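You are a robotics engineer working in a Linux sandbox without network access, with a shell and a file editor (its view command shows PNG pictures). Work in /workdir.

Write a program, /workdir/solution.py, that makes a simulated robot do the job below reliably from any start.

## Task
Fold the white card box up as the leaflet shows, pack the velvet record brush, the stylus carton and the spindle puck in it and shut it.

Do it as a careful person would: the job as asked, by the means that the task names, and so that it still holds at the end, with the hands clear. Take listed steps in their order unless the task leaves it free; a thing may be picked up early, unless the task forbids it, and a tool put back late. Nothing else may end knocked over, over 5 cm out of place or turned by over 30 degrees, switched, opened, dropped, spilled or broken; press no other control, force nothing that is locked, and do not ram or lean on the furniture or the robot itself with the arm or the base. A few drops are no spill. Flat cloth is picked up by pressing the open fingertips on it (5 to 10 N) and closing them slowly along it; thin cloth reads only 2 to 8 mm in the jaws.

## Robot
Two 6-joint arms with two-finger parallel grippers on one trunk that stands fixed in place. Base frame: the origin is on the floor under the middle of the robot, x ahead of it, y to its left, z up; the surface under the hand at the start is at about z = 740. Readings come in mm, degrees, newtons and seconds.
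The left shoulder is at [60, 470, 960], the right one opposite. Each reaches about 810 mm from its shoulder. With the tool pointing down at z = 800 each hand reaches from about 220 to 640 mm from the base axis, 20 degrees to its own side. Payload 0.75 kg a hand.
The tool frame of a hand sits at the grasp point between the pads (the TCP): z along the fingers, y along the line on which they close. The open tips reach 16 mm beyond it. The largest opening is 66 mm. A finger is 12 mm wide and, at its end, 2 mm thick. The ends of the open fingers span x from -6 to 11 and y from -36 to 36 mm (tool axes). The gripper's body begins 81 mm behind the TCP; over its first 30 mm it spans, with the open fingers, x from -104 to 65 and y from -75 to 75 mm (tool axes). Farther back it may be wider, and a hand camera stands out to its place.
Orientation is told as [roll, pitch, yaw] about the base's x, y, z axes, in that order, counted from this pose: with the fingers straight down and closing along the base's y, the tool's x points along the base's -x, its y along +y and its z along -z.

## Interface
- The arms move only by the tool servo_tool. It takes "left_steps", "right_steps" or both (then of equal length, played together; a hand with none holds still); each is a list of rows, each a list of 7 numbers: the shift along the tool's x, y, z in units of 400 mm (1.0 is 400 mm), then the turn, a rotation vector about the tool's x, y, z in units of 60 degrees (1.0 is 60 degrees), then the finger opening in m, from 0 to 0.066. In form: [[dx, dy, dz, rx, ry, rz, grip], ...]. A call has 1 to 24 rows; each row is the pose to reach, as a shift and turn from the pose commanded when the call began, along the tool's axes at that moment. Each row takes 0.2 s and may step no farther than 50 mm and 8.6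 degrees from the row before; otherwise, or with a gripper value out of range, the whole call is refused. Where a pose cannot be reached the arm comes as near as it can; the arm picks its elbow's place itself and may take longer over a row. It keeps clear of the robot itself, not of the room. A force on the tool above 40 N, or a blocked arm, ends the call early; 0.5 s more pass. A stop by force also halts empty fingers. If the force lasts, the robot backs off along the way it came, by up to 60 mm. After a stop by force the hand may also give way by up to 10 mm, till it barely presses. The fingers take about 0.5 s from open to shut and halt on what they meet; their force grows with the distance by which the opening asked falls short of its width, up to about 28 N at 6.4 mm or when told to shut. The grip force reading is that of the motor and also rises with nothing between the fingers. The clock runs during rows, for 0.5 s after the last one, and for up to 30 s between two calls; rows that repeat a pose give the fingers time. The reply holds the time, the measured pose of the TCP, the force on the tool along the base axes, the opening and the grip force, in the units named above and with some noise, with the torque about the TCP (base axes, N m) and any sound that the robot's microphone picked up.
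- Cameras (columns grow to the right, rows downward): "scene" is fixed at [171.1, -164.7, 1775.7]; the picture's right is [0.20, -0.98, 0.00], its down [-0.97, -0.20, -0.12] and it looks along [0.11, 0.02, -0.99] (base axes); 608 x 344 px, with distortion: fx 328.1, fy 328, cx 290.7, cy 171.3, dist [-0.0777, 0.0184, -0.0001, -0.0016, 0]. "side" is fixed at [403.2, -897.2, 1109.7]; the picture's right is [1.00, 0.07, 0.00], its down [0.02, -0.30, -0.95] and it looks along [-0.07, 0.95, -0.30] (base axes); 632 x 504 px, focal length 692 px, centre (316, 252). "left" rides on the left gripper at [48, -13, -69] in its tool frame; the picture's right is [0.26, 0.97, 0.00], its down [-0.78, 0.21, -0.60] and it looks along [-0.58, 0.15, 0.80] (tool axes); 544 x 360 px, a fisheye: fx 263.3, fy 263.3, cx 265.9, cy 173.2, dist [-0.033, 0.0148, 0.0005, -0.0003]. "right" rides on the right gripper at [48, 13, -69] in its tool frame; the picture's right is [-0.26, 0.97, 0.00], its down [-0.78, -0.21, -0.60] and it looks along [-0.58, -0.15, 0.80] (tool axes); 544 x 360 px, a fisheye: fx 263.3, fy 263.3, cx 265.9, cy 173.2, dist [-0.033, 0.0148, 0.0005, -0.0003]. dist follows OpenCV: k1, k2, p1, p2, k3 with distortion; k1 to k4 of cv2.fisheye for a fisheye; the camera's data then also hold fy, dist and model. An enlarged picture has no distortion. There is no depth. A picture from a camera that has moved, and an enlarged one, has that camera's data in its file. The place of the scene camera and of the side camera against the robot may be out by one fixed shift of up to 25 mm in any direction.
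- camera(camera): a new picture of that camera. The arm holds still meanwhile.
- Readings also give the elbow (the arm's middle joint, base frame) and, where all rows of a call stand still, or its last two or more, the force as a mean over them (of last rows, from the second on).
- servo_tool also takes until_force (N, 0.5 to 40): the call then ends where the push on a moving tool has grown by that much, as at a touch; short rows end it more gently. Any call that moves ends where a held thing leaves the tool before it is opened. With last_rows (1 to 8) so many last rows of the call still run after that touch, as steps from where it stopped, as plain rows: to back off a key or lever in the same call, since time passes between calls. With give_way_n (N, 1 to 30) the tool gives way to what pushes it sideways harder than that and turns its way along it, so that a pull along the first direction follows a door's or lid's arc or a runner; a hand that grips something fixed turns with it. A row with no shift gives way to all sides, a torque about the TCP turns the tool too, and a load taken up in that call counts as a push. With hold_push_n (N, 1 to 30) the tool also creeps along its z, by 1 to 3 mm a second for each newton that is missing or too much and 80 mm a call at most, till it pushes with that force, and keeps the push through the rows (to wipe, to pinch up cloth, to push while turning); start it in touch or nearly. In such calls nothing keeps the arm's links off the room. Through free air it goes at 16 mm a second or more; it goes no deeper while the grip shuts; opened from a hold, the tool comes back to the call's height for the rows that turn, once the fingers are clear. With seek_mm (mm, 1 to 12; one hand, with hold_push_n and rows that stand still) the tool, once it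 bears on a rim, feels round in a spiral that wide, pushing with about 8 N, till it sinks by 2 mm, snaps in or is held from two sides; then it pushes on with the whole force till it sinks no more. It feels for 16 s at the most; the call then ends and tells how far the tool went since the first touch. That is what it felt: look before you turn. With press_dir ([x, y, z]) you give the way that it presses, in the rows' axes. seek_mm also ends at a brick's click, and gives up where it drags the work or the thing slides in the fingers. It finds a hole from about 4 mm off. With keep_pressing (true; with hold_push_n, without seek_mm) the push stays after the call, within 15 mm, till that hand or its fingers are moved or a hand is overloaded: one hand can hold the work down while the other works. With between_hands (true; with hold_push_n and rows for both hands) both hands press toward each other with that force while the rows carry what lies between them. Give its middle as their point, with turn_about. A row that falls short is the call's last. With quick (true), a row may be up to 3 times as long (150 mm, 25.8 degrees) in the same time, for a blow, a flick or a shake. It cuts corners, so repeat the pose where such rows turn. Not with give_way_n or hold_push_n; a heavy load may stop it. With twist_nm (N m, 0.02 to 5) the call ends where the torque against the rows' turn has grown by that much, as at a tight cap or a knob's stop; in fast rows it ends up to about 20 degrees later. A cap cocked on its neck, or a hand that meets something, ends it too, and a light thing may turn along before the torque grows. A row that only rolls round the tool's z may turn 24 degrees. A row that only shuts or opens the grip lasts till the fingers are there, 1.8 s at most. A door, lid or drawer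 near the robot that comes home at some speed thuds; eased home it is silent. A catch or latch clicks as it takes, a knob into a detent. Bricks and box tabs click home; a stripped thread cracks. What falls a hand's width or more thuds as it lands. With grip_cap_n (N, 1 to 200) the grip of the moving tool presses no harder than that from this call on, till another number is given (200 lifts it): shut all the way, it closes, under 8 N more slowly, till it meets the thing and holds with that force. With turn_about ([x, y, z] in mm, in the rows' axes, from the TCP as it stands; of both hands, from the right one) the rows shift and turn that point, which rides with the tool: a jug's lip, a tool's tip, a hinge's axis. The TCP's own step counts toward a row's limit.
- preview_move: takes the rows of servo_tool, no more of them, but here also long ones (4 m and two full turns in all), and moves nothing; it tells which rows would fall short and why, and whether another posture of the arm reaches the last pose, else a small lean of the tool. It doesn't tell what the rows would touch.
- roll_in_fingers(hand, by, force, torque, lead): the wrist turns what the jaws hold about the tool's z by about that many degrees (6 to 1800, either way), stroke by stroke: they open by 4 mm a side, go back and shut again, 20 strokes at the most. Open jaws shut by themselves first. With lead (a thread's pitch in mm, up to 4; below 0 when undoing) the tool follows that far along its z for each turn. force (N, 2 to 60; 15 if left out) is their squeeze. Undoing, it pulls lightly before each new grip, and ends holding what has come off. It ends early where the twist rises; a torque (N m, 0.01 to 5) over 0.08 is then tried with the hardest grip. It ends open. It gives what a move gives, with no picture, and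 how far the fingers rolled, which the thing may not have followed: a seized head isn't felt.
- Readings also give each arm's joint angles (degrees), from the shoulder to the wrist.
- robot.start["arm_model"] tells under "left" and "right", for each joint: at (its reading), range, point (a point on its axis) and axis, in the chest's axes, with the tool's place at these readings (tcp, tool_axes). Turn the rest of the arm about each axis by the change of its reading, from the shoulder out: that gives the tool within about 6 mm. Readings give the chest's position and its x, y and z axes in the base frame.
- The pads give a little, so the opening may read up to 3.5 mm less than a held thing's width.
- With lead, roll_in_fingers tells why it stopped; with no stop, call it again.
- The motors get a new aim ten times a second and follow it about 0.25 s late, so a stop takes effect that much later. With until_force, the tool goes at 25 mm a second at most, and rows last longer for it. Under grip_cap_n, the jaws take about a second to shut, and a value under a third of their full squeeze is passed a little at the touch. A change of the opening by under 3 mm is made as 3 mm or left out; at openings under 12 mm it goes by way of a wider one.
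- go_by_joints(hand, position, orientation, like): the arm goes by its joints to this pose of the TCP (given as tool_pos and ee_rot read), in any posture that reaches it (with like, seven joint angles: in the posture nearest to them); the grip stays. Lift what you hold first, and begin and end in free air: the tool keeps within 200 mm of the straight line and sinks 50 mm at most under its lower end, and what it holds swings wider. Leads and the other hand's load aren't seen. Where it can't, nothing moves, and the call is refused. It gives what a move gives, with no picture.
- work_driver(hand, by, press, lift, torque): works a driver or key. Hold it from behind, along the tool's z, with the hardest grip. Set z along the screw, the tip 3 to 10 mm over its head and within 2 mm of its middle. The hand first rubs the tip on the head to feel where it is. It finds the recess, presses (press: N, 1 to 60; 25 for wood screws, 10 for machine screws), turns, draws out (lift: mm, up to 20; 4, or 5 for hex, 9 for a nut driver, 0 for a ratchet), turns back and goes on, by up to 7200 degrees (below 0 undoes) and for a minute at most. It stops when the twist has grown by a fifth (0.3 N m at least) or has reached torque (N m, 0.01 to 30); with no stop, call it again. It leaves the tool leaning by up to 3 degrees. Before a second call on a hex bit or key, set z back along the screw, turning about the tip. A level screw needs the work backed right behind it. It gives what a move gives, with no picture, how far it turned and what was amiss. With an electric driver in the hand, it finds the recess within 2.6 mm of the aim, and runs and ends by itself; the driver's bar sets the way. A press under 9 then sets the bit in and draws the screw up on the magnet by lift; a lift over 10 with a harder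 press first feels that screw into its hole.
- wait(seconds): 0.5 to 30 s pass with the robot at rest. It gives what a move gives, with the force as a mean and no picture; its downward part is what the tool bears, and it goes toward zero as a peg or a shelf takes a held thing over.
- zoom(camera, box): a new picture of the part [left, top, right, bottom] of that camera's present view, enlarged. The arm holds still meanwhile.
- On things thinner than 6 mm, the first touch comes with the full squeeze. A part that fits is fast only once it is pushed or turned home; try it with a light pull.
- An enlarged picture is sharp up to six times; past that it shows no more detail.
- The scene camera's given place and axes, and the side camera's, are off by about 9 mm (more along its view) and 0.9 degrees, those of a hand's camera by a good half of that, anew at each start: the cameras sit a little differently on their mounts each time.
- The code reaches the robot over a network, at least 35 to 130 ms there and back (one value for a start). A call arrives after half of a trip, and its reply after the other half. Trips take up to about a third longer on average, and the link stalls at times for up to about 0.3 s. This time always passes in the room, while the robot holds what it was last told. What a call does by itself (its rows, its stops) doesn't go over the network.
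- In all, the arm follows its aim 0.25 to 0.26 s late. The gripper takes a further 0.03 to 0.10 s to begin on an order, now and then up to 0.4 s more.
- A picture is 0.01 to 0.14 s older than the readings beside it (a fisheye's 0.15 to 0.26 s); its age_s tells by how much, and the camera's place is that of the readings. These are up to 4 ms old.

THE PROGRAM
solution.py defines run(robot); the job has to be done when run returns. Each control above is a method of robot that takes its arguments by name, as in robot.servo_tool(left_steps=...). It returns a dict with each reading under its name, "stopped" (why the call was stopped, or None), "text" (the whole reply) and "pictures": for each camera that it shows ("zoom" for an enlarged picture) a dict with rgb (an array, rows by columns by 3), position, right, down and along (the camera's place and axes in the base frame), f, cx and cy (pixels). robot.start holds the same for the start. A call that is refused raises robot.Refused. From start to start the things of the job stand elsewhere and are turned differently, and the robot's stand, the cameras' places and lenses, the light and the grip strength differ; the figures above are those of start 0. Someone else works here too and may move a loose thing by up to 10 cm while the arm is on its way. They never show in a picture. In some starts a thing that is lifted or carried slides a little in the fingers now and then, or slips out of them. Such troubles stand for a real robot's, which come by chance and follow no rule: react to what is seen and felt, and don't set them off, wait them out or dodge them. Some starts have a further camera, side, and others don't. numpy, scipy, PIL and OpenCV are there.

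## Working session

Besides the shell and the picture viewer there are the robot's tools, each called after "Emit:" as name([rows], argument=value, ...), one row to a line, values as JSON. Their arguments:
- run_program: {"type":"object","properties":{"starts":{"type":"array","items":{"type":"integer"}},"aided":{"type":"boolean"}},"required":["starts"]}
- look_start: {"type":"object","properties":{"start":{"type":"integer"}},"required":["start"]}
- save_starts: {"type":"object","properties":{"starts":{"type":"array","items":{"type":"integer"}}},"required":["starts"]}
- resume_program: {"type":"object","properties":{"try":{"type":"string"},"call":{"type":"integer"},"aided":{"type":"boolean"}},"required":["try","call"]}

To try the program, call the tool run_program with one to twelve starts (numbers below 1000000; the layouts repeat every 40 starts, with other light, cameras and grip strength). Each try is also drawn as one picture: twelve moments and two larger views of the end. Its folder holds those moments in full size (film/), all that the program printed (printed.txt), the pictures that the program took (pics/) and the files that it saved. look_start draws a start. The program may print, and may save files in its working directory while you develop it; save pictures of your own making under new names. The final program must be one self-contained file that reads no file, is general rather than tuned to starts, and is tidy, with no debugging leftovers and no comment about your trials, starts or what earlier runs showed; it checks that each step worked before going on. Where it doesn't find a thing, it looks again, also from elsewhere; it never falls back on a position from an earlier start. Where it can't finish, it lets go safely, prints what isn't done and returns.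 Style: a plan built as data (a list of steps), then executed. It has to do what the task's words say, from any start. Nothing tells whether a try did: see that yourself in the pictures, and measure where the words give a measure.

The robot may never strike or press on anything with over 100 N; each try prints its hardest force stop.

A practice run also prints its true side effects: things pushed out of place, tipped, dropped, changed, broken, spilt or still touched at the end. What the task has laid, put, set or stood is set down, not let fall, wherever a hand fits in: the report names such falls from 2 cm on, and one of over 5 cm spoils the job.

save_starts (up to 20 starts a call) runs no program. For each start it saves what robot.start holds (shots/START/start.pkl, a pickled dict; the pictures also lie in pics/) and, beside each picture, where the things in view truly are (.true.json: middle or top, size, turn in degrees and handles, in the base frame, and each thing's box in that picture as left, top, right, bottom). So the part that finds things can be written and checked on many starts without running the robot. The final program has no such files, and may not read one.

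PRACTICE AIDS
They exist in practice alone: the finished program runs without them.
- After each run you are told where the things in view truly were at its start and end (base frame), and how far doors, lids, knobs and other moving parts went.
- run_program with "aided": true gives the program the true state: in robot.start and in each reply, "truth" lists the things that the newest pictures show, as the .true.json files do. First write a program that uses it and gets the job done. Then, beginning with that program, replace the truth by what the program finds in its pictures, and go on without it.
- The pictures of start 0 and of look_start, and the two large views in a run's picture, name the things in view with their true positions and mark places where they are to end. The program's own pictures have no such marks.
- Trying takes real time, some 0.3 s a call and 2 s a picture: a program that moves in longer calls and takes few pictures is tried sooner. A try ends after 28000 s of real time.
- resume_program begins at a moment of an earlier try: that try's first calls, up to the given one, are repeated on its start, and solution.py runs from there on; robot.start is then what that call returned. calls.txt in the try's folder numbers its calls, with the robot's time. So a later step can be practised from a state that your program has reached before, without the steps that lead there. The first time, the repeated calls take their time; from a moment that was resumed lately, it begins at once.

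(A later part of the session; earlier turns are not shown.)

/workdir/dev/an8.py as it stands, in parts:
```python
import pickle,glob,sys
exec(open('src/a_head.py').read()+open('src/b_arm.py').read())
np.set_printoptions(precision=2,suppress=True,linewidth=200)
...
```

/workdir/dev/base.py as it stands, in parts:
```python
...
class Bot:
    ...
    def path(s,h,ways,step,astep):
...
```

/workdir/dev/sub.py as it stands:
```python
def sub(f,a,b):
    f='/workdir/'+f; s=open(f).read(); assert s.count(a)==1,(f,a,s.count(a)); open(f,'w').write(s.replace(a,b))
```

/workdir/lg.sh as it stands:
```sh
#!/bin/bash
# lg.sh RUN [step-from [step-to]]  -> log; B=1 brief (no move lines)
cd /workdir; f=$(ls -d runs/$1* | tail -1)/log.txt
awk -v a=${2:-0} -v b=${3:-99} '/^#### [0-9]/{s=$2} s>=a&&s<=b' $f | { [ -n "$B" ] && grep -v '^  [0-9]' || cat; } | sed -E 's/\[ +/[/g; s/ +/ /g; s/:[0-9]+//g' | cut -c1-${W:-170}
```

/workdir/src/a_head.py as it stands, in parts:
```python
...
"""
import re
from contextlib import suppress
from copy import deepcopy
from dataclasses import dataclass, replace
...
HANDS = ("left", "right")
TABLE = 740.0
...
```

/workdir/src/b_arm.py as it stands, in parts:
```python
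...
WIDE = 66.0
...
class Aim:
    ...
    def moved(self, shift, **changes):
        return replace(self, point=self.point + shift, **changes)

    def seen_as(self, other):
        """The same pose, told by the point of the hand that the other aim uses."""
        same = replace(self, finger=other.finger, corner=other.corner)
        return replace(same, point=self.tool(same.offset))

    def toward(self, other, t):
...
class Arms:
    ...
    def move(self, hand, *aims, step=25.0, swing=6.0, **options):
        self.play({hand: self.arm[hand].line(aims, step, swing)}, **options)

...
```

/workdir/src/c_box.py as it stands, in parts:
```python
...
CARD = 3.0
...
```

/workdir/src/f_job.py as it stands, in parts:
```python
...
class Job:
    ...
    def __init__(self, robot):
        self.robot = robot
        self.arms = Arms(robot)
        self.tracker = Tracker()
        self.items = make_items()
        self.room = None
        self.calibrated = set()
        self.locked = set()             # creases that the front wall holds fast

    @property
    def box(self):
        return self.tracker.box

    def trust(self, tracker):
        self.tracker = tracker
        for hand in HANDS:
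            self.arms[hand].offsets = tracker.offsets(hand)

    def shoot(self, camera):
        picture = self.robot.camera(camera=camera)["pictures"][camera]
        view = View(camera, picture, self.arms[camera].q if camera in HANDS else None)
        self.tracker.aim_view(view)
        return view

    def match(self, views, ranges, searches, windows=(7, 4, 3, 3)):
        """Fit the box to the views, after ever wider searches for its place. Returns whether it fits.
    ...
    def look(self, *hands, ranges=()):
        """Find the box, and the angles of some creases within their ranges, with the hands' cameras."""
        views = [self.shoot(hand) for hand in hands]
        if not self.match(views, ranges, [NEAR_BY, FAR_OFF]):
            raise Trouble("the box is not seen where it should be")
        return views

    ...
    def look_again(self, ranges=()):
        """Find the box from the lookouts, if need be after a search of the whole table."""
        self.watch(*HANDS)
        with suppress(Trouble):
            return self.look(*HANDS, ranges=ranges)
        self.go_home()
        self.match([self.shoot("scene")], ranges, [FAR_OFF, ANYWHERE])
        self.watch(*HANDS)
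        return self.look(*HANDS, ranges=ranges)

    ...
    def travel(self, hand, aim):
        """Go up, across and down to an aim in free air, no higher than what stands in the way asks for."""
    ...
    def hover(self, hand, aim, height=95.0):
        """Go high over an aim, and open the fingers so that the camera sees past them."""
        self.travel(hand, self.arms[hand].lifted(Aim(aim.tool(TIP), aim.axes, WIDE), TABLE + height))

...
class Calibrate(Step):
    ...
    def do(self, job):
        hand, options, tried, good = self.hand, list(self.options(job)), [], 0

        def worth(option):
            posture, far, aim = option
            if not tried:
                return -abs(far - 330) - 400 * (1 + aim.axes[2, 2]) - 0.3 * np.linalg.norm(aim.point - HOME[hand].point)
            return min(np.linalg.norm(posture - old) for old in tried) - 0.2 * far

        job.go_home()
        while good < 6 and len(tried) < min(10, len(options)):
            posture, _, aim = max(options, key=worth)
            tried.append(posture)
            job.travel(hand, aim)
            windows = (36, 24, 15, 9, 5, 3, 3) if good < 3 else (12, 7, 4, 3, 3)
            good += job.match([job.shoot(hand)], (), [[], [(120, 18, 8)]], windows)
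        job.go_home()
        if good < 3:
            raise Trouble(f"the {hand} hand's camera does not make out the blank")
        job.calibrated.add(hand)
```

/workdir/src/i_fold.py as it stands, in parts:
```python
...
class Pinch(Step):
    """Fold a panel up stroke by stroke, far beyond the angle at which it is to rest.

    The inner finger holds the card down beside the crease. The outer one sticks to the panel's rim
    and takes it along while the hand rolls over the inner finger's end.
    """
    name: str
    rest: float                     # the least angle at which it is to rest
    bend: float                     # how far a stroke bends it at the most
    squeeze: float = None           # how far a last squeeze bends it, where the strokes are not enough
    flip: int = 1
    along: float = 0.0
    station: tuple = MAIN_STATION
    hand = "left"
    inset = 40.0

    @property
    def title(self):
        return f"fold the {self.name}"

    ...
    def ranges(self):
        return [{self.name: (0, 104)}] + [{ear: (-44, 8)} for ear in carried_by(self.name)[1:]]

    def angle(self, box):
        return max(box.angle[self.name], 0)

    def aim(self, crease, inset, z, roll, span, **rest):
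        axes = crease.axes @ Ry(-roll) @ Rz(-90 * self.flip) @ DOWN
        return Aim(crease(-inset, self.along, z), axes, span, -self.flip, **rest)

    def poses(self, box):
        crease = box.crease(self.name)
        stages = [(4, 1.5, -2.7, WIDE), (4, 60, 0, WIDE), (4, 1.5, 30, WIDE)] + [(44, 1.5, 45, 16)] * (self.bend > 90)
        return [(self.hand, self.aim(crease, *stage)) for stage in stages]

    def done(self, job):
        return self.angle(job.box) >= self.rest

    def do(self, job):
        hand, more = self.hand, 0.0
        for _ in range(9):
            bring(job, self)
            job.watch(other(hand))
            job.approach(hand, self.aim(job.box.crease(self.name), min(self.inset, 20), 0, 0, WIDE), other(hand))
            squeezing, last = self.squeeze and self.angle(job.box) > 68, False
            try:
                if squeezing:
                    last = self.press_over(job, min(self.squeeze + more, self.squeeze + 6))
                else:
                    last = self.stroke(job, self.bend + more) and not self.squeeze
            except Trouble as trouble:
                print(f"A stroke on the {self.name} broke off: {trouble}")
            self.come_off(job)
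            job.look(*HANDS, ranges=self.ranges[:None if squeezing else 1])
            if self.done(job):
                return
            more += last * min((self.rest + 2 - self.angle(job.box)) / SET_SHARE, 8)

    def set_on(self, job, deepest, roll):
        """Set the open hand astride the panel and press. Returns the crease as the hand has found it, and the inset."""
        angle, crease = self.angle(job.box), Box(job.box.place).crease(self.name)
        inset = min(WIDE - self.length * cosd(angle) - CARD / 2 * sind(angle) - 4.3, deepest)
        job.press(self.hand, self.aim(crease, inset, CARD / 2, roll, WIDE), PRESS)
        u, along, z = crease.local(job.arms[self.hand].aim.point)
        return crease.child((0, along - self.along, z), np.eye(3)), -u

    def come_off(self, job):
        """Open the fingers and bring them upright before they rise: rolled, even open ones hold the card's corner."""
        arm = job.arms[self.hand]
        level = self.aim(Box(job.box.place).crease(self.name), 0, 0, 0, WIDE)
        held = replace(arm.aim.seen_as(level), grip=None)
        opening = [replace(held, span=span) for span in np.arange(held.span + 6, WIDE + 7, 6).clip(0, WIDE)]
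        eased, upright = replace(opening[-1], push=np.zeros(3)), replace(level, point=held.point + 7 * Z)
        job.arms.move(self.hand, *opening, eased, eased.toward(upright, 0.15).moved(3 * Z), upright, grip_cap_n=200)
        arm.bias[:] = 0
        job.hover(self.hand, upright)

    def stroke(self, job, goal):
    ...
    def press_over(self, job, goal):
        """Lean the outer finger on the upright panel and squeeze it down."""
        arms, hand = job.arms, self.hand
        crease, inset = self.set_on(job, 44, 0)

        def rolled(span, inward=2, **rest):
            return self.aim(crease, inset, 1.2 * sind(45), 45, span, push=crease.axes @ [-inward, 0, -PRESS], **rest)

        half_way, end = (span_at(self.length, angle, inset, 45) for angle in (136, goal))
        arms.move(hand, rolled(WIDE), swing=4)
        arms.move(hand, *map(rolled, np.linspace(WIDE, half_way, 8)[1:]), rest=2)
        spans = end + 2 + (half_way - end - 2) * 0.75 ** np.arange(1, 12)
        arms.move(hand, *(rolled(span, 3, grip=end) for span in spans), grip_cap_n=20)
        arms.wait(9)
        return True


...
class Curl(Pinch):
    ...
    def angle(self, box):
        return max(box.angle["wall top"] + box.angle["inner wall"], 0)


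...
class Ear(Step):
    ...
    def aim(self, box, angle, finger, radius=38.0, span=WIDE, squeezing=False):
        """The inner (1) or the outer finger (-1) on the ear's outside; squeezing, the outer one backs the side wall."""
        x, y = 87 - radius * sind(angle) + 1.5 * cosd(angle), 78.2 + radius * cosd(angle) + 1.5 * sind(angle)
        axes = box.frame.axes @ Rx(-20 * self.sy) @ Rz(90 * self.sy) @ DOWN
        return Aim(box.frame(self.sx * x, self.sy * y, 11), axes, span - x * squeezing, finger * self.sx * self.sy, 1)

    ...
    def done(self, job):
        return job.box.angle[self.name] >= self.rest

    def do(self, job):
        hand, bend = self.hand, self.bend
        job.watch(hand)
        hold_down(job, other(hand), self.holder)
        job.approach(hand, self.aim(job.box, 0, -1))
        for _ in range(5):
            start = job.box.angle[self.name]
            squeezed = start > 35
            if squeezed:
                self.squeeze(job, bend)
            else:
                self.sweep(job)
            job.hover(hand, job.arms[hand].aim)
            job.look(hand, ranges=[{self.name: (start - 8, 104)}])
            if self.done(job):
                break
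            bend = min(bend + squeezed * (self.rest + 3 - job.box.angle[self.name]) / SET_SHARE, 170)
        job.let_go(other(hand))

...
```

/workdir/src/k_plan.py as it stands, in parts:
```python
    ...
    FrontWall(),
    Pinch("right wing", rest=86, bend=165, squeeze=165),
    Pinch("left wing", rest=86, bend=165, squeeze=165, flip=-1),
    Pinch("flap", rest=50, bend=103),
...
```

```bash
cd /workdir && W=170 ./lg.sh 063_start2 12 12 | head -130
```

```text
#### 12 fold the right wing call 355 t=853.4
 356 travel<hover l [96.6 230.2 95.7] e [1.6 2.2 0.7] F [-10 6 1] o65.5/0.0 
* 358 look<approach l+r ok 327/363 at [413.2 6. 1.4] d[3.2 6. 0.4]
 359 travel<press l [67. 228.1 8.9] e [1.4 0.1 -0.1] F [2 -2 3] o65.5/0.0 
 360 press<set_on l [67.8 228.3 2.8] e [2.2 0.3 -0.2] F [3 -2 21] o65.0/0.2 
 361 stroke<do l [69.5 228.4 3. ] e [1.8 0.1 0.3] F [13 -5 16] o59.0/9.1 box=(411,1,742,1,0)
 362 stroke<do l [69.4 230. 4.4] e [1.7 1.7 1. ] F [6 -4 11] o51.2/4.7 box=(408,1,742,1,0) RW=39.9
 363 come_off<do l [66.5 228.4 11.5] e [-1.3 0.1 1.1] F [-11 5 3] o65.5/0.0 box=(405,0,742,2,0) RW=16.5
 364 travel<hover l [102. 227.3 97.1] e [1.2 -1. 2.1] F [2 -2 -5] o65.5/0.1 
* 366 look<do l+r ok 405/429 at [409. 5.8 2.3] d[4. 5.8 0.3] RW=17(-0~1.6)
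 367 travel<watch r [-10.6 -270.6 152.2] e [0.1 -0.8 2.2] F [4 1 -1] o66.0/0.1 
 368 travel<hover l [95.9 226.6 94.4] e [0.9 -1.4 -0.6] F [12 -6 -2] o65.5/0.1 
 369 travel<press l [64.5 226.3 7.6] e [0.4 -1.7 -1.4] F [3 -1 3] o65.5/0.1 
 370 press<set_on l [64.1 227.3 2.6] e [-0.1 -0.7 -0.4] F [5 -3 22] o65.5/0.1 
 371 stroke<do l [63.9 227.1 2.7] e [-0.2 -0.2 0.1] F [8 -3 17] o60.5/7.7 
 372 stroke<do l [66.8 227.5 4.5] e [2.8 0.2 1. ] F [6 -2 22] o46.5/4.5 RW=78.1
 373 come_off<do l [64.5 227.2 11.3] e [0.5 -0.2 0.8] F [-11 6 2] o65.8/0.0 RW=36.9
 374 travel<hover l [97.3 227.9 95. ] e [0.3 0.5 -0. ] F [2 -2 -5] o65.8/0.0 
* 376 look<do l+r ok 350/388 at [410.1 6.4 2.7] d[4.1 5.4 0.7] RW=36(+1~1.2)
 377 travel<watch r [-13.4 -268.3 152.4] e [-0.4 1.3 2.4] F [-9 -6 -1] o66.0/0.0 
 378 travel<hover l [95.1 228.2 94.7] e [0.1 0.2 -0.3] F [12 -6 -3] o65.8/0.1 
 379 travel<press l [58.4 227.5 7. ] e [0.7 -0.5 -2. ] F [1 -1 3] o65.8/0.0 
 380 press<set_on l [58.6 227.2 2.6] e [0.9 -0.8 -0.4] F [5 -2 23] o66.0/0.4 
 381 stroke<do l [58.8 227.5 2.9] e [0.2 0.3 0.3] F [3 -1 17] o55.0/3.4 RW=41.8
 382 stroke<do l [59.6 227.6 3.9] e [1. 0.4 0.4] F [3 0 19] o23.2/0.0 RW=123.2
 383 stroke<do l [61.5 228.2 5.8] e [2.9 1. 2.3] F [9 -5 18] o7.0/20.5 box=(406,2,742,2,0) RW=152.1
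 384 come_off<do l [58.7 227.8 11. ] e [0.1 0.6 0.5] F [-10 6 1] o66.0/0.1 RW=85.9
 385 travel<hover l [93.4 226.6 95.7] e [1.8 -0.6 0.7] F [-1 0 -6] o66.0/0.1 
* 387 look<do l+r ok 316/352 at [410.1 7.6 3.2] d[3.1 5.6 0.2] RW=85(+1~0.7)
 388 travel<watch r [-14.7 -267.9 150. ] e [0.5 1.7 0. ] F [-9 -5 -1] o66.0/0.1 
 389 travel<hover l [97.2 226. 97.8] e [2.2 -2. 2.8] F [8 -5 -3] o66.0/0.1 
 390 travel<press l [38.3 227.9 8.5] e [0.3 -0.1 -0.5] F [3 0 4] o66.0/0.0 
 391 press<set_on l [37.8 228.2 2.7] e [-0.2 0.2 -0.3] F [-1 1 21] o66.0/0.1 
 392 press_over<do l [38. 227.8 4.1] e [0.1 -0.4 0.5] F [2 -2 20] o64.0/0.0 
 393 press_over<do l [40.4 229.4 4. ] e [2.6 1.2 0.5] F [5 -2 19] o29.2/0.0 box=(409,4,742,3,0)
 394 press_over<do l [41.3 230.4 4. ] e [3.5 2.2 0.4] F [7 1 18] o13.2/0.0 
 396 come_off<do l [38.9 227.6 10.9] e [1. -0.6 0.4] F [-10 5 2] o65.8/0.0 
 397 travel<hover l [72.4 229.5 94.7] e [1.5 1.3 -0.3] F [-1 -1 -5] o65.8/0.1 
* 399 look<do l+r ok 343/359 at [413.4 9.1 3.2] d[4.4 5.1 0.2] RW=85(+1~0.7)
 400 travel<watch r [-17.4 -268.3 148.9] e [1.3 1.1 -1.1] F [-4 -1 0] o66.0/0.0 
 401 travel<hover l [96.2 228.7 96.3] e [1.2 0.7 1.3] F [-10 5 0] o65.8/0.0 
 402 travel<press l [37.9 228.6 9. ] e [-0.1 0.6 -0. ] F [3 -1 3] o65.8/0.0 
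 403 press<set_on l [37.3 229.1 2.8] e [-0.7 1.1 -0.2] F [0 0 21] o65.8/0.0 
 404 press_over<do l [38. 228.5 4.2] e [0.7 -0.6 0.5] F [-2 1 24] o63.8/0.0 
 405 press_over<do l [40. 229.2 3.9] e [2.7 0.1 0.3] F [5 0 18] o29.2/0.1 box=(412,4,742,3,0)
 406 press_over<do l [41.3 230.2 3.9] e [4. 1. 0.3] F [9 -2 18] o7.8/0.0 
 408 come_off<do l [37.6 227.8 10.5] e [0.3 -1.4 -0.2] F [-10 5 2] o66.0/0.1 box=(415,3,742,3,0)
 409 travel<hover l [71.8 229.5 95. ] e [1.6 0.4 -0. ] F [-1 0 -4] o66.0/0.1 
* 411 look<do l+r ok 351/372 at [418.4 7.8 3.6] d[3.4 4.8 0.6] RW=85(+1~0.7)
 412 travel<watch r [-24.4 -266.3 147.6] e [0.9 2.6 -2.4] F [7 4 0] o66.0/0.0 
 413 travel<hover l [95. 228.4 94.2] e [0. 0.4 -0.8] F [-11 6 0] o66.0/0.1 
 414 travel<press l [39.4 229.4 9.7] e [1.4 1.4 0.7] F [2 0 4] o66.0/0.1 
 415 press<set_on l [39.3 229.4 2.8] e [1.3 1.4 -0.2] F [1 1 23] o66.0/0.1 
 416 press_over<do l [39.3 229.1 4.1] e [-0. -0.3 0.5] F [5 -1 18] o63.8/0.0 
 417 press_over<do l [40.9 230. 4.1] e [1.5 0.6 0.5] F [5 0 20] o27.2/0.0 
 418 press_over<do l [41.7 231.3 4.2] e [2.4 1.9 0.6] F [7 -1 18] o5.0/0.0 box=(416,5,742,3,0)
 420 come_off<do l [38.7 227.5 10.6] e [-0.6 -1.9 0. ] F [-9 4 2] o65.5/0.1 box=(414,3,742,3,0)
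 421 travel<hover l [73.5 229.8 94.4] e [1.2 0.4 -0.6] F [-1 -1 -6] o65.5/0.1 
* 423 look<do l+r ok 339/356 at [417.5 8.4 3.4] d[3.5 5.4 0.4] RW=85(+1~0.7)
 424 travel<hover l [94.8 227.5 94.9] e [-0.2 -0.5 -0.1] F [-11 6 0] o65.5/0.0 
 425 travel<press l [38.4 228.6 7.3] e [0.4 0.6 -1.7] F [1 -1 2] o65.5/0.1 
 426 press<set_on l [38. 229. 2.8] e [0. 1. -0.2] F [-1 1 24] o65.8/0.7 
 427 press_over<do l [38.1 228.5 3.9] e [0. -0.6 0.2] F [4 -3 19] o63.5/0.1 
 428 press_over<do l [40.3 230.3 4.2] e [2.3 1.3 0.5] F [7 -2 19] o28.5/0.0 box=(416,4,742,3,0)
 429 press_over<do l [40.4 230.8 4. ] e [2.4 1.8 0.3] F [9 -1 18] o6.0/0.0 
 431 come_off<do l [38.2 227.9 10.7] e [0.1 -1.1 -0. ] F [-8 6 3] o65.8/0.0 
 432 travel<hover l [71.3 230.1 95.8] e [0.2 1. 0.8] F [0 1 -6] o65.8/0.1 
* 434 look<do l+r ok 343/358 at [419. 9.6 3.5] d[4. 5.6 0.5] RW=85(+1~0.7)
 435 travel<watch r [-27. -269.2 149.4] e [-1.7 -0.3 -0.6] F [-8 -5 -1] o66.0/0.1 
 436 travel<hover l [95.3 228.2 94.8] e [0.3 0.2 -0.2] F [-11 6 1] o65.8/0.1 
 437 travel<press l [38.8 228.2 8.2] e [0.8 0.2 -0.8] F [1 0 3] o65.8/0.1 
 438 press<set_on l [38.6 228.4 2.9] e [0.6 0.4 -0.1] F [0 1 22] o65.8/0.1 
 439 press_over<do l [38.9 228.2 3.8] e [0.4 -0.2 0.1] F [2 -1 21] o63.8/0.0 
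 440 press_over<do l [40.7 229.7 3.9] e [2.2 1.3 0.2] F [5 -2 17] o28.2/0.0 box=(417,6,742,3,0)
 441 press_over<do l [41.9 230.8 4.1] e [3.3 2.3 0.4] F [6 -2 18] o6.0/0.1 box=(419,7,742,3,0)
 443 come_off<do l [39.2 228.4 10.7] e [0.6 -0. -0.1] F [-10 5 2] o65.5/0.1 
 444 travel<hover l [72.7 228.3 94.5] e [1.1 -0.1 -0.5] F [-1 0 -5] o65.5/0.0 
* 446 look<do l+r ok 342/359 at [421.9 11. 3.8] d[3.9 5. 0.8] RW=85(+1~0.7)
 447 travel<watch r [-29.1 -268.2 149.2] e [0.5 0.5 -0.8] F [-2 -2 1] o66.0/0.1 
 448 travel<hover l [95.6 228. 95.2] e [0.6 0. 0.2] F [-11 6 0] o65.5/0.1 
 449 travel<press l [38.9 228.5 8.6] e [0.9 0.5 -0.4] F [1 -1 3] o65.5/0.1 
 450 press<set_on l [38.8 228.7 2.8] e [0.8 0.7 -0.2] F [6 -1 23] o65.5/0.0 
 451 press_over<do l [39.2 228.3 4. ] e [0.4 -0.4 0.4] F [-2 0 24] o63.8/0.1 
 452 press_over<do l [41.4 229.7 4. ] e [2.6 1. 0.3] F [3 -1 21] o28.5/0.0 box=(421,7,742,3,0)
 453 press_over<do l [43. 231. 4.2] e [4.2 2.3 0.6] F [8 -2 16] o6.5/0.0 box=(423,8,742,3,0)
 455 come_off<do l [38. 228.5 10.7] e [-0.8 -0.2 0. ] F [-9 6 2] o65.5/0.1 box=(420,8,742,3,0)
 456 travel<hover l [72.4 228.9 94.8] e [0.6 0.2 -0.2] F [-1 1 -5] o65.5/0.2 
* 458 look<do l+r ok 345/361 at [424.1 13.4 3.8] d[4.1 5.4 0.8] RW=85(+1~0.7)
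 459 withdraw<recover l [71.4 226.9 101. ] e [1.3 0.2 1. ] F [3 -2 -5] o65.5/0.1 
 460 travel<watch l [7.3 309.3 243.2] e [0.9 -1. -1.8] F [9 -5 1] o65.5/0.0 
 461 travel<watch r [-32. -268.5 147.9] e [-0.2 0. -2.1] F [-5 -4 -1] o66.0/0.0 
* 463 look<look_again l+r ok 454/488 at [424.2 13. 3.8] d[4.2 5. 0.8] RW=85(+1~0.6)
 464 travel<hover l [95.2 228. 94.4] e [0.2 -0. -0.6] F [-9 6 1] o65.5/0.0 
* 466 look<approach l+r ok 320/355 at [424. 13.2 3.8] d[4. 5.2 0.8]
 467 travel<press l [37.7 228.3 8.6] e [-0.3 0.3 -0.4] F [1 0 4] o65.5/0.0 
 468 press<set_on l [37.5 228.3 2.6] e [-0.5 0.3 -0.4] F [-7 6 22] o65.8/0.6 
 469 press_over<do l [37.6 228.2 4. ] e [0.1 -0.1 0.6] F [-1 -1 23] o63.5/0.0 
 470 press_over<do l [40.3 229.9 4.1] e [2.7 1.6 0.6] F [5 0 20] o29.2/0.0 box=(423,10,742,3,0)
 471 press_over<do l [41.2 230.5 3.9] e [3.6 2.2 0.4] F [6 0 18] o12.8/0.1 box=(425,10,742,3,0)
 473 come_off<do l [38.3 228.1 10.1] e [0.8 -0.2 -0.4] F [-9 5 2] o66.0/0.0 
 474 travel<hover l [72. 227.9 94.6] e [1.5 -0.4 -0.4] F [-1 0 -6] o66.0/0.0 
* 476 look<do l+r ok 344/362 at [427.2 14.7 4. ] d[3.2 5.7 1. ] RW=85(+1~0.7)
 477 travel<watch r [-35.9 -267.9 147.9] e [0.4 0.3 -2.1] F [-5 -4 -1] o66.0/0.1 
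 478 travel<hover l [95.7 227.8 94.6] e [0.7 -0.2 -0.4] F [-11 5 0] o66.0/0.0 
 479 travel<press l [38.6 228.6 7.9] e [0.6 0.6 -1.1] F [3 -1 3] o66.0/0.0 
 480 press<set_on l [38.6 228.6 2.6] e [0.6 0.6 -0.4] F [-4 4 23] o66.0/0.0 
 481 press_over<do l [38.9 228.2 3.9] e [0.3 -0.4 0.4] F [1 -1 22] o64.0/0.1 
 482 press_over<do l [40.5 229.9 4. ] e [1.9 1.4 0.5] F [6 -1 20] o28.5/0.0 
 483 press_over<do l [40.7 230.9 4. ] e [2.2 2.3 0.5] F [8 1 18] o6.5/0.1 box=(428,12,742,4,0)
 485 come_off<do l [38.2 227.2 10.5] e [-0.4 -1.4 0. ] F [-9 5 1] o66.0/0.0 box=(426,11,742,4,0)
 486 travel<hover l [72.3 228.2 94.5] e [0.7 -0.4 -0.5] F [0 1 -5] o66.0/0.0 
* 488 look<do l+r ok 347/363 at [430. 16.2 4.7] d[4. 5.2 0.7] RW=85(+1~0.7)
 489 travel<watch r [-42.1 -266.7 147.5] e [0. 0.7 -2.5] F [-3 -2 0] o66.0/0.0 
 490 travel<hover l [95. 227.8 93.6] e [-0. -0.2 -1.4] F [-11 6 1] o66.0/0.1 
 491 travel<press l [38.6 227.9 8.2] e [0.6 -0.1 -0.8] F [2 0 3] o66.0/0.0 
 492 press<set_on l [38.4 228.2 2.9] e [0.4 0.2 -0.1] F [5 -2 24] o66.0/0.1 
 493 press_over<do l [38.6 227.9 3.9] e [0.2 -0.2 0.1] F [4 -3 19] o64.0/0.0 
 494 press_over<do l [40.1 229.1 4. ] e [1.7 1. 0.3] F [7 -2 17] o28.2/0.0 box=(428,12,742,4,0)
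 495 press_over<do l [41. 230.2 4.1] e [2.6 2. 0.4] F [6 -2 18] o5.5/0.1 box=(430,13,742,4,0)
 497 come_off<do l [38.9 227.9 10.3] e [0.5 -0.3 -0.5] F [-10 5 3] o65.8/0.0 box=(427,11,742,5,0)
 498 travel<hover l [72.7 227.3 94.8] e [1.2 -0.9 -0.2] F [0 0 -6] o65.8/0.0 
* 500 look<do l+r ok 349/369 at [430.8 16.8 5.2] d[3.8 5.8 0.2] RW=85(+1~0.7)
 501 travel<hover l [95.1 227.9 94.2] e [0.1 -0.1 -0.8] F [-10 5 0] o65.8/0.0 
 502 travel<press l [38.8 228.7 8.1] e [0.8 0.7 -0.9] F [0 -1 4] o65.8/0.0 
 503 press<set_on l [39.2 229.1 2.8] e [1.2 1.1 -0.2] F [5 -2 24] o65.5/0.1 
 504 press_over<do l [39.2 228.6 4. ] e [0. -0.4 0.3] F [3 -3 20] o63.5/0.1 
 505 press_over<do l [41.1 229.8 4.1] e [1.9 0.8 0.4] F [6 -3 18] o27.8/0.1 box=(429,13,742,5,0)
!! stopped stopped in row 2 (left hand): the force on the tool passed its limit at 40 N (the readings are from after the stop); the commanded pose is now the measured one
 506 press_over<do l [47.1 231. 9.3] e [0. 0. 0.] F [-3 2 6] o13.0/0.1 box=(431,14,742,5,0)
A stroke on the right wing broke off: stopped in row 2 (left hand): the force on the tool passed its limit at 40 N (the readings are from after the stop); the commanded p
```

```bash
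cd /workdir && B=1 W=170 ./lg.sh 063_start2 12 12 | tail -25; B=1 W=170 ./lg.sh 063_start2 13 13 | head -50;  W=170 ./lg.sh 063_start2 1 2 | grep -B6 -A4 While
```

```text
* 659 look<do l+r ok 372/406 at [456.1 38.8 6.9] d[3.1 5.8 0.9] RW=85(+1~0.7)
* 671 look<do l+r ok 376/408 at [456.6 39.6 7.2] d[3.6 5.6 0.2] RW=86(+0~0.7)
* 682 look<do l+r ok 369/405 at [457.8 40.9 7.3] d[3.8 5.9 0.3] RW=85(+1~0.7)
* 687 look<look_again l+r ok 472/534 at [457.8 40.8 7.3] d[3.8 5.8 0.3] RW=85(+1~0.7)
* 690 look<approach l+r ok 352/401 at [457.7 40.8 7.2] d[3.7 5.8 0.2]
* 700 look<do l+r ok 366/398 at [458.9 42.3 7.6] d[3.9 5.3 0.6] RW=85(+0~0.6)
* 712 look<do l+r ok 366/398 at [459.1 44. 7.6] d[3.1 6. 0.6] RW=85(+0~0.7)
* 724 look<do l+r ok 366/402 at [459.4 45.6 7.3] d[3.4 5.6 0.3] RW=86(+0~0.6)
* 736 look<do l+r ok 369/403 at [462.9 47.1 7.6] d[3.9 6.1 0.6] RW=85(+1~0.6)
* 749 look<do l+r ok 372/399 at [461.8 48.3 7.2] d[3.8 6.3 0.2] RW=85(+1~0.7)
* 761 look<do l+r ok 383/414 at [464.8 50.3 7.3] d[3.8 6.3 0.3] RW=85(+1~0.7)
* 773 look<do l+r ok 400/438 at [468.7 52.1 7.4] d[3.7 6.1 0.4] RW=85(+1~0.7)
* 785 look<do l+r ok 407/435 at [470.5 53.3 7.4] d[3.5 6.3 0.4] RW=84(+1~0.7)
* 797 look<do l+r ok 417/448 at [473.8 55.9 7.7] d[3.8 5.9 0.7] RW=85(+1~0.6)
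* 802 look<look_again l+r ok 539/579 at [473.8 55.7 7.7] d[3.8 5.7 0.7] RW=85(+1~0.7)
> slide [473.8 55.7 7.7] -> [400. 2. -3.]
* 806 look<slide l ok 82/89 at [473.4 56.2 7.6] d[3.4 6.2 0.6]
* 813 look<slide l ok 86/93 at [431.6 11.8 13. ] d[3.6 5.8 1. ]
* 817 look<approach l+r ok 347/386 at [432.2 11.7 13.1] d[4.2 5.7 1.1]
* 827 look<do l+r ok 378/409 at [434.2 14.3 13.3] d[4.2 5.3 0.3] RW=85(+1~0.7)
* 839 look<do l+r ok 391/421 at [436.6 15.6 13.3] d[3.6 5.6 0.3] RW=85(+0~0.6)
* 851 look<do l+r ok 392/423 at [438.1 15.9 13.3] d[4.1 5.9 0.3] RW=85(+1~0.7)
* 862 look<do l+r ok 413/441 at [441. 17.7 13.7] d[4. 5.7 0.7] RW=86(+0~0.6)
* 874 look<do l+r ok 426/467 at [440.8 11.8 16.9] d[3.8 5.8 0.9] RW=68(+1~0.8)
* 886 look<do l+r ok 445/484 at [440.7 11.6 16.8] d[3.7 5.6 0.8] RW=100(+0~0.5)
#### 13 fold the left wing call 886 t=2320.3
> slide [440.7 11.6 16.8] -> [400. 2. -3.]
* 891 look<slide l+r ok 173/193 at [440.4 12. 16.7] d[3.4 6. 0.7]
* 903 look<slide l+r ok 247/294 at [421.8 5.2 6.4] d[3.8 5.2 0.4]
* 908 look<approach l+r ok 434/472 at [421.4 5.1 6.3] d[3.4 5.1 0.3]
* 916 look<do l+r ok 436/476 at [423. 3.6 5.9] d[3. 5.6 0.9] LW=17(+1~1.5)
* 926 look<do l+r ok 447/487 at [423.1 -0.1 4. ] d[3.1 5.9 0. ] LW=36(+1~0.9)
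* 937 look<do l+r ok 450/485 at [423.9 -2.4 2.8] d[3.9 5.6 0.8] LW=85(+1~0.5)
* 949 look<do l+r ok 335/396 at [419.8 -3.2 2. ] d[3.8 5.8 -0. ] RW=99(-19~1.6) LW=85(+1~0.6)
* 960 look<do l+r ok 332/396 at [421.6 -3.8 1.8] d[3.6 5.2 0.8] RW=99(-19~2.2) LW=85(+1~0.6)
* 972 look<do l+r ok 333/392 at [424.7 -5.4 2.1] d[3.7 5.6 0.1] RW=99(-19~2.7) LW=85(+1~0.6)
* 984 look<do l+r ok 331/394 at [420.3 -6.5 1.4] d[3.3 5.5 0.4] RW=99(-18~3.0) LW=85(+1~0.6)
* 996 look<do l+r ok 332/402 at [422.8 -8.3 1.1] d[3.8 5.7 0.1] RW=99(-18~3.4) LW=85(+2~0.6)
* 1008 look<do l+r ok 327/392 at [427.6 -9.8 1.8] d[3.6 5.2 0.8] RW=99(-18~3.7) LW=85(+1~0.6)
* 1013 look<look_again l+r ok 387/464 at [427.4 -10.3 1.9] d[3.4 4.7 0.9] RW=99(-18~4.0) LW=86(+1~0.7)
* 1016 look<approach l+r ok 396/473 at [427.5 -9.9 1.8] d[3.5 5.1 0.8] RW=98(-17~4.2)
* 1026 look<do l+r ok 331/392 at [428.1 -10.2 1.6] d[4.1 5.8 0.6] RW=98(-17~4.4) LW=85(+1~0.6)
* 1037 look<do l+r ok 376/403 at [430.3 -10.1 1.9] d[3.3 5.9 -0.1] LW=85(+2~0.6)
* 1048 look<do l+r ok 383/405 at [426. -10.8 1.4] d[4. 5.2 0.4] LW=85(+1~0.6)
* 1059 look<do l+r ok 380/406 at [426. -10.8 1.3] d[4. 5.2 0.3] LW=85(+1~0.6)
* 1071 look<do l+r ok 383/408 at [424.1 -11.4 0.6] d[4.1 5.6 0.6] LW=85(+1~0.6)
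* 1083 look<do l+r ok 388/410 at [425. -14.1 0.5] d[4. 5.9 0.5] LW=85(+1~0.6)
* 1095 look<do l+r ok 385/408 at [421.2 -14.3 -0.3] d[3.2 5.7 0.7] LW=85(+1~0.6)
* 1106 look<do l+r ok 383/408 at [421.9 -14. -0.2] d[3.9 6. 0.8] LW=85(+1~0.6)
* 1117 look<do l+r ok 383/406 at [424.3 -15.1 -0. ] d[4.3 5.9 -0. ] LW=85(+1~0.6)
* 1121 look<look_again l+r ok 441/472 at [424.2 -15.4 0.1] d[4.2 5.6 0.1] LW=86(+1~0.6)
* 1125 look<approach l+r ok 461/496 at [424.4 -15.1 0. ] d[4.4 5.9 0. ]
* 1135 look<do l+r ok 389/408 at [421.3 -15.4 -0.7] d[3.3 5.6 0.3] LW=85(+1~0.6)
* 1146 look<do l+r ok 388/409 at [418.1 -15.9 -1.5] d[4.1 5.1 0.5] LW=85(+1~0.6)
* 1157 look<do l+r ok 382/409 at [417.8 -16.9 -1.8] d[3.8 6.1 0.2] LW=85(+1~0.6)
* 1169 look<do l+r ok 383/407 at [421.9 -18.6 -1.4] d[3.9 5.4 0.6] LW=85(+1~0.6)
* 1182 look<do l+r ok 386/404 at [421.7 -18. -1.6] d[3.7 5. 0.4] LW=85(+1~0.6)
* 1193 look<do l+r ok 387/410 at [422.3 -19.8 -1.9] d[3.3 5.2 0.1] LW=85(+1~0.6)
* 1205 look<do l+r ok 380/407 at [427.2 -20.1 -1.3] d[3.2 5.9 0.7] LW=85(+1~0.6)
* 1216 look<do l+r ok 390/409 at [423.1 -20.6 -1.9] d[4.1 5.4 0.1] LW=85(+1~0.6)
* 1227 look<do l+r ok 386/406 at [420.1 -20.8 -2.5] d[4.1 5.2 0.5] LW=85(+1~0.6)
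* 1232 look<look_again l+r ok 441/472 at [420. -21.2 -2.4] d[4. 4.8 0.6] LW=86(+1~0.6)
* 1235 look<approach l+r ok 456/492 at [420.3 -21.1 -2.5] d[4.3 4.9 0.5]
* 1245 look<do l+r ok 386/406 at [421.3 -21.2 -2.4] d[4.3 5.8 0.6] LW=85(+1~0.6)
* 1256 look<do l+r ok 390/409 at [419. -22.7 -3.1] d[4. 5.3 0.9] LW=85(+1~0.6)
* 1268 look<do l+r ok 391/410 at [414.1 -23.5 -3.9] d[4.1 5.5 0.1] LW=85(+1~0.6)
* 1279 look<do l+r ok 388/407 at [415.7 -23.6 -3.7] d[3.7 5.4 0.3] LW=85(+1~0.6)
* 1290 look<do l+r ok 385/409 at [416.3 -24.2 -3.8] d[3.3 5.8 0.2] LW=85(+1~0.6)
* 1302 look<do l+r ok 381/407 at [421.1 -25.3 -3.3] d[4.1 5.7 0.7] LW=85(+1~0.6)
* 1314 look<do l+r ok 387/409 at [422.7 -27.4 -3.3] d[3.7 5.6 0.7] LW=85(+1~0.6)
* 1326 look<do l+r ok 384/408 at [424.3 -28.5 -3.4] d[4.3 5.5 0.6] LW=85(+1~0.6)
* 1338 look<do l+r ok 377/407 at [429.1 -30.6 -3.4] d[4.1 5.4 0.6] LW=85(+1~0.6)
* 1343 look<look_again l+r ok 440/467 at [429.2 -31. -3.3] d[4.2 5. 0.7] LW=86(+1~0.6)
> slide [429.2 -31. -3.3] -> [400. 2. -3.]
* 1348 look<slide l+r ok 147/181 at [429.6 -30.5 -3.2] d[4.6 5.5 0.8]
 8 travel<do l [-118.4 210.1 193.5] e [1.4 0.5 0.4] F [-8 1 -2] o66.0/0.1 
* 9 do l ok 247/249 at [475.2 165.5 -8.7] d[1.2 8.5 0.3]
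 11 travel<do l [11.2 224.6 142.2] e [0.3 0.3 -0.1] F [-15 -3 0] o66.0/0.1 leaflet=(728,91,873,-91,0)
* 12 do l ok 259/264 at [477.1 165.1 -8.5] d[3.1 8.1 0.5]
 14 travel<do l [-6.4 -48.4 118.1] e [-0.7 -0.3 -0.2] F [9 -7 -3] o66.0/0.2 
* 15 do l ok 266/272 at [478.1 164. -8.4] d[4.1 7. 0.6]
While trying to calibrate the left hand: the left hand does not reach [544. 166. 903.]
 16 withdraw<recover l [-39.1 -52.9 99.9] e [-0.8 0.4 -0.7] F [8 -8 -2] o66.0/0.0 
 18 travel<go_home l [-185.9 241.5 249.6] e [-0.7 -0.1 -0.4] F [8 0 1] o66.0/0.0 
 19 travel<do l [-120.8 242.1 192.8] e [-0.2 -0.2 -0.3] F [-9 0 -1] o66.0/0.0 
* 20 do l ok 185/190 at [477.7 165. -8.4] d[3.7 8. 0.6]
```

```bash
cd /workdir && python3 - <<'E'
import sys; sys.path.insert(0,'dev')
from sub import sub
f='src/i_fold.py'
sub(f,'''    squeeze: float = None           # how far a last squeeze bends it, where the strokes are not enough
''','''    squeeze: float = None           # how far a last squeeze bends it, where the strokes are not enough
    deep: float = 44.0              # how far from the crease the inner finger stands for that
''')
sub(f,"+ [(44, 1.5, 45, 16)] * (self.bend > 90)","+ [(self.deep, 1.5, 45, 16)] * (self.bend > 90)")
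sub(f,"self.set_on(job, 44, 0)","self.set_on(job, self.deep, 0)")
sub(f,'''        return self.angle(job.box) >= self.rest
''','''        return self.angle(job.box) >= job.enough(self.name, self.rest)
''')
sub(f,'''            self.come_off(job)
            job.look(*HANDS, ranges=self.ranges[:None if squeezing else 1])
''','''            job.bends[self.name] += last
            for _ in range(3):
                with suppress(Trouble):
                    self.come_off(job)
                    break
            job.hover(hand, job.arms[hand].aim)
            job.look(*HANDS, ranges=self.ranges[:None if squeezing else 1])
''')
sub(f,'''        held = replace(arm.aim.seen_as(level), grip=None)
        opening = [replace(held, span=span) for span in np.arange(held.span + 6, WIDE + 7, 6).clip(0, WIDE)]
        eased, upright = replace(opening[-1], push=np.zeros(3)), replace(level, point=held.point + 7 * Z)
        job.arms.move(self.hand, *opening, eased, eased.toward(upright, 0.15).moved(3 * Z), upright, grip_cap_n=200)
        arm.bias[:] = 0
        job.hover(self.hand, upright)
''','''        held = replace(arm.aim.seen_as(level), span=arm.opening, grip=None, push=0.4 * np.array(arm.aim.push))
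        opening = [replace(held, span=span) for span in np.arange(held.span, WIDE + 6, 6).clip(0, WIDE)]
        eased = replace(opening[-1], push=np.zeros(3))
        upright = replace(level, point=np.r_[held.point[:2], TABLE + CARD + 8])
        job.arms.move(self.hand, *opening, eased, eased.toward(upright, 0.15).moved(3 * Z), upright)
        arm.bias[:] = 0
''')
sub(f,'''        return job.box.angle[self.name] >= self.rest
''','''        return job.box.angle[self.name] >= job.enough(self.name, self.rest)
''')
sub(f,'''            job.hover(hand, job.arms[hand].aim)
            job.look(hand, ranges=[{self.name: (start - 8, 104)}])
''','''            job.bends[self.name] += squeezed
            job.hover(hand, job.arms[hand].aim)
            job.look(hand, ranges=[{self.name: (start - 8, 104)}])
''')
f='src/f_job.py'
sub(f,'''        self.locked = set()             # creases that the front wall holds fast
''','''        self.locked = set()             # creases that the front wall holds fast
        self.bends = Counter()          # how often each crease has been bent as far as the fingers take it
''')
sub(f,'''    def trust(self, tracker):''','''    def enough(self, crease, angle):
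        """The angle at which a crease counts as folded: a little less once further bending has not helped."""
        return angle - 2 * np.clip(self.bends[crease] - 1, 0, 2)

    def trust(self, tracker):''')
sub(f,'''            job.travel(hand, aim)
            windows = (36, 24, 15, 9, 5, 3, 3) if good < 3 else (12, 7, 4, 3, 3)
            good += job.match([job.shoot(hand)], (), [[], [(120, 18, 8)]], windows)
''','''            with suppress(Trouble):
                job.travel(hand, aim)
                windows = (36, 24, 15, 9, 5, 3, 3) if good < 3 else (12, 7, 4, 3, 3)
                good += job.match([job.shoot(hand)], (), [[], [(120, 18, 8)]], windows)
''')
sub('src/a_head.py','import re\n','import re\nfrom collections import Counter\n')
f='src/k_plan.py'
sub(f,'rest=86, bend=165, squeeze=165),','rest=86, bend=165, squeeze=163, deep=31),')
sub(f,'rest=86, bend=165, squeeze=165, flip=-1),','rest=86, bend=165, squeeze=163, deep=31, flip=-1),')
E
grep -n "grip_cap_n" src/*.py | cut -c1-170; cat dev/t10.py; B=1 W=170 ./lg.sh 063_start5 3 3 | head -30
```

```text
src/f_job.py:209:                self.arms.move(hand, *aims, arm.lifted(aims[-1], TABLE + 100), step=12, grip_cap_n=200)
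src/g_items.py:122:    arms.move("right", grip.aim(item.place, item.level, grip=0), rest=8, grip_cap_n=item.squeeze)
src/g_items.py:134:    arms.move("right", free, rest=2, grip_cap_n=200)
src/i_fold.py:126:        arms.move(hand, path[0], rest=3, grip_cap_n=cap)
src/i_fold.py:131:                      rest=13, grip_cap_n=16)
src/i_fold.py:147:        arms.move(hand, *(rolled(span, 3, grip=end) for span in spans), grip_cap_n=20)
src/i_fold.py:238:        arms.move(hand, *(between(angle, 88.5) for angle in np.linspace(125, bend, 6)[1:]), step=4, rest=10, grip_cap_n=14)
src/i_fold.py:240:                  self.aim(box, 85, 1), self.aim(box, 66, 1), step=10, grip_cap_n=200)
src/i_fold.py:330:        arms.move("right", self.astride(box, -83.3, 15, 17, -6, -1, grip=0), rest=3, grip_cap_n=200)
exec(open('dev/off.py').read()); sys.path.insert(0,'dev'); from lay import layout
def mkjob(s):
    class R: start=pickle.load(open(f'shots/{s}/start.pkl','rb'))
    job=Job(R); T=job.tracker; v=View('scene',R.start['pictures']['scene']); L=layout(s); b=L['white card box']
    T.expect('place',[*b['centre'][:2],b['yaw']],(1,1,.5)); T.fit([v],(20,12,7,4,3,3)); T.aim_view(v); job.room=Room(v,T.box); job.room.near=min(job.room.near,295); job.room.right=min(job.room.right,-355)
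    return job,L
if __name__=='__main__':
  for s in range(20):
    job,L=mkjob(s); o=f"{s} lf{L.get('box leaflet',{}).get('centre')}"
    for i,st in enumerate(PLAN):
        if i in(4,5,6,7,8,9,11,12,13,14,15):
            p,m=best_station(job,st); o+=f" {i}:{int(p[0])},{int(p[1])},{int(p[2])}={m:.0f}"
            if i>5 and abs(p-last).max()<1: o=o[:o.rindex(' ')]+f' ={m:.0f}'
            last=p
    print(o)
#### 3 make room for folding call 52 t=170.2
* 53 take_stock<do s ok 310/314 at [407. 73.6 -20.9] d[2. 4.6 0.1]
+ 53 take_stock<do s brush (array([606.9, -29.6, -56.3]), np.float64(0.0), array([3.9, 6.4, -0.3]))
+ 53 take_stock<do s carton (array([499.1, -251.1, -8.4]), np.float64(0.0), array([6.1, 4.9, 1.6]))
+ 53 take_stock<do s puck (array([442., -187., 0.]), np.float64(0.0), array([5., 6., 76.]))
> grip spindle puck 0 0 0 [442. -187. 0.] -> [435. -345. 0.] 0.0s
+ 56 pick_up<move_item r puck (array([441., -189., 0.]), np.float64(0.0), array([4., 4., 76.]))
+ 66 set_down<move_item r puck (array([436. , -346.5, 0. ]), np.float64(0.0), array([5. , 3.5, 77. ]))
While trying to make room for folding: no grip takes the velvet record brush to where it should go
* 71 look<look_again l+r ok 667/686 at [406.7 73.1 -20.9] d[1.7 4.1 0.1]
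* 75 take_stock<do s ok 309/313 at [406.8 73.2 -20.9] d[1.8 4.2 0.1]
+ 75 take_stock<do s brush (array([606.7, -30.3, -56.3]), np.float64(0.0), array([3.7, 5.7, -0.3]))
+ 75 take_stock<do s carton (array([498.3, -251.4, -8.7]), np.float64(0.0), array([5.3, 4.6, 1.3]))
+ 75 take_stock<do s puck (array([437., -345., 0.]), np.float64(0.0), array([6., 5., 77.]))
While trying to make room for folding: no grip takes the velvet record brush to where it should go
* 80 look<look_again l+r ok 669/683 at [406.7 73.3 -20.9] d[1.7 4.3 0.1]
* 84 take_stock<do s ok 310/314 at [406.7 73.3 -20.9] d[1.7 4.3 0.1]
+ 84 take_stock<do s brush (array([606.3, -30. , -56. ]), np.float64(0.0), array([3.3, 6. , 0. ]))
+ 84 take_stock<do s carton (array([498.1, -251.4, -9.1]), np.float64(0.0), array([5.1, 4.6, 0.9]))
+ 84 take_stock<do s puck (array([437.5, -345. , 0. ]), np.float64(0.0), array([6.5, 5. , 77. ]))
While trying to make room for folding: no grip takes the velvet record brush to where it should go
* 89 look<look_again l+r ok 668/680 at [406.6 73.3 -20.9] d[1.6 4.3 0.1]
* 93 take_stock<do s ok 309/313 at [406.6 73.3 -20.9] d[1.6 4.3 0.1]
+ 93 take_stock<do s brush (array([606.3, -30.3, -56.3]), np.float64(0.0), array([3.3, 5.7, -0.3]))
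+ 93 take_stock<do s carton (array([498. , -251.4, -9.1]), np.float64(0.0), array([5. , 4.6, 0.9]))
+ 93 take_stock<do s puck (array([437. , -344.5, 0. ]), np.float64(0.0), array([6. , 5.5, 77. ]))
While trying to make room for folding: no grip takes the velvet record brush to where it should go
* 98 look<look_again l+r ok 671/682 at [406.4 73. -20.9] d[1.4 4. 0.1]
* 102 take_stock<do s ok 309/313 at [406.5 73. -20.9] d[1.5 4. 0.1]
+ 102 take_stock<do s brush (array([606. , -30.2, -56.3]), np.float64(0.0), array([3. , 5.8, -0.3]))
```

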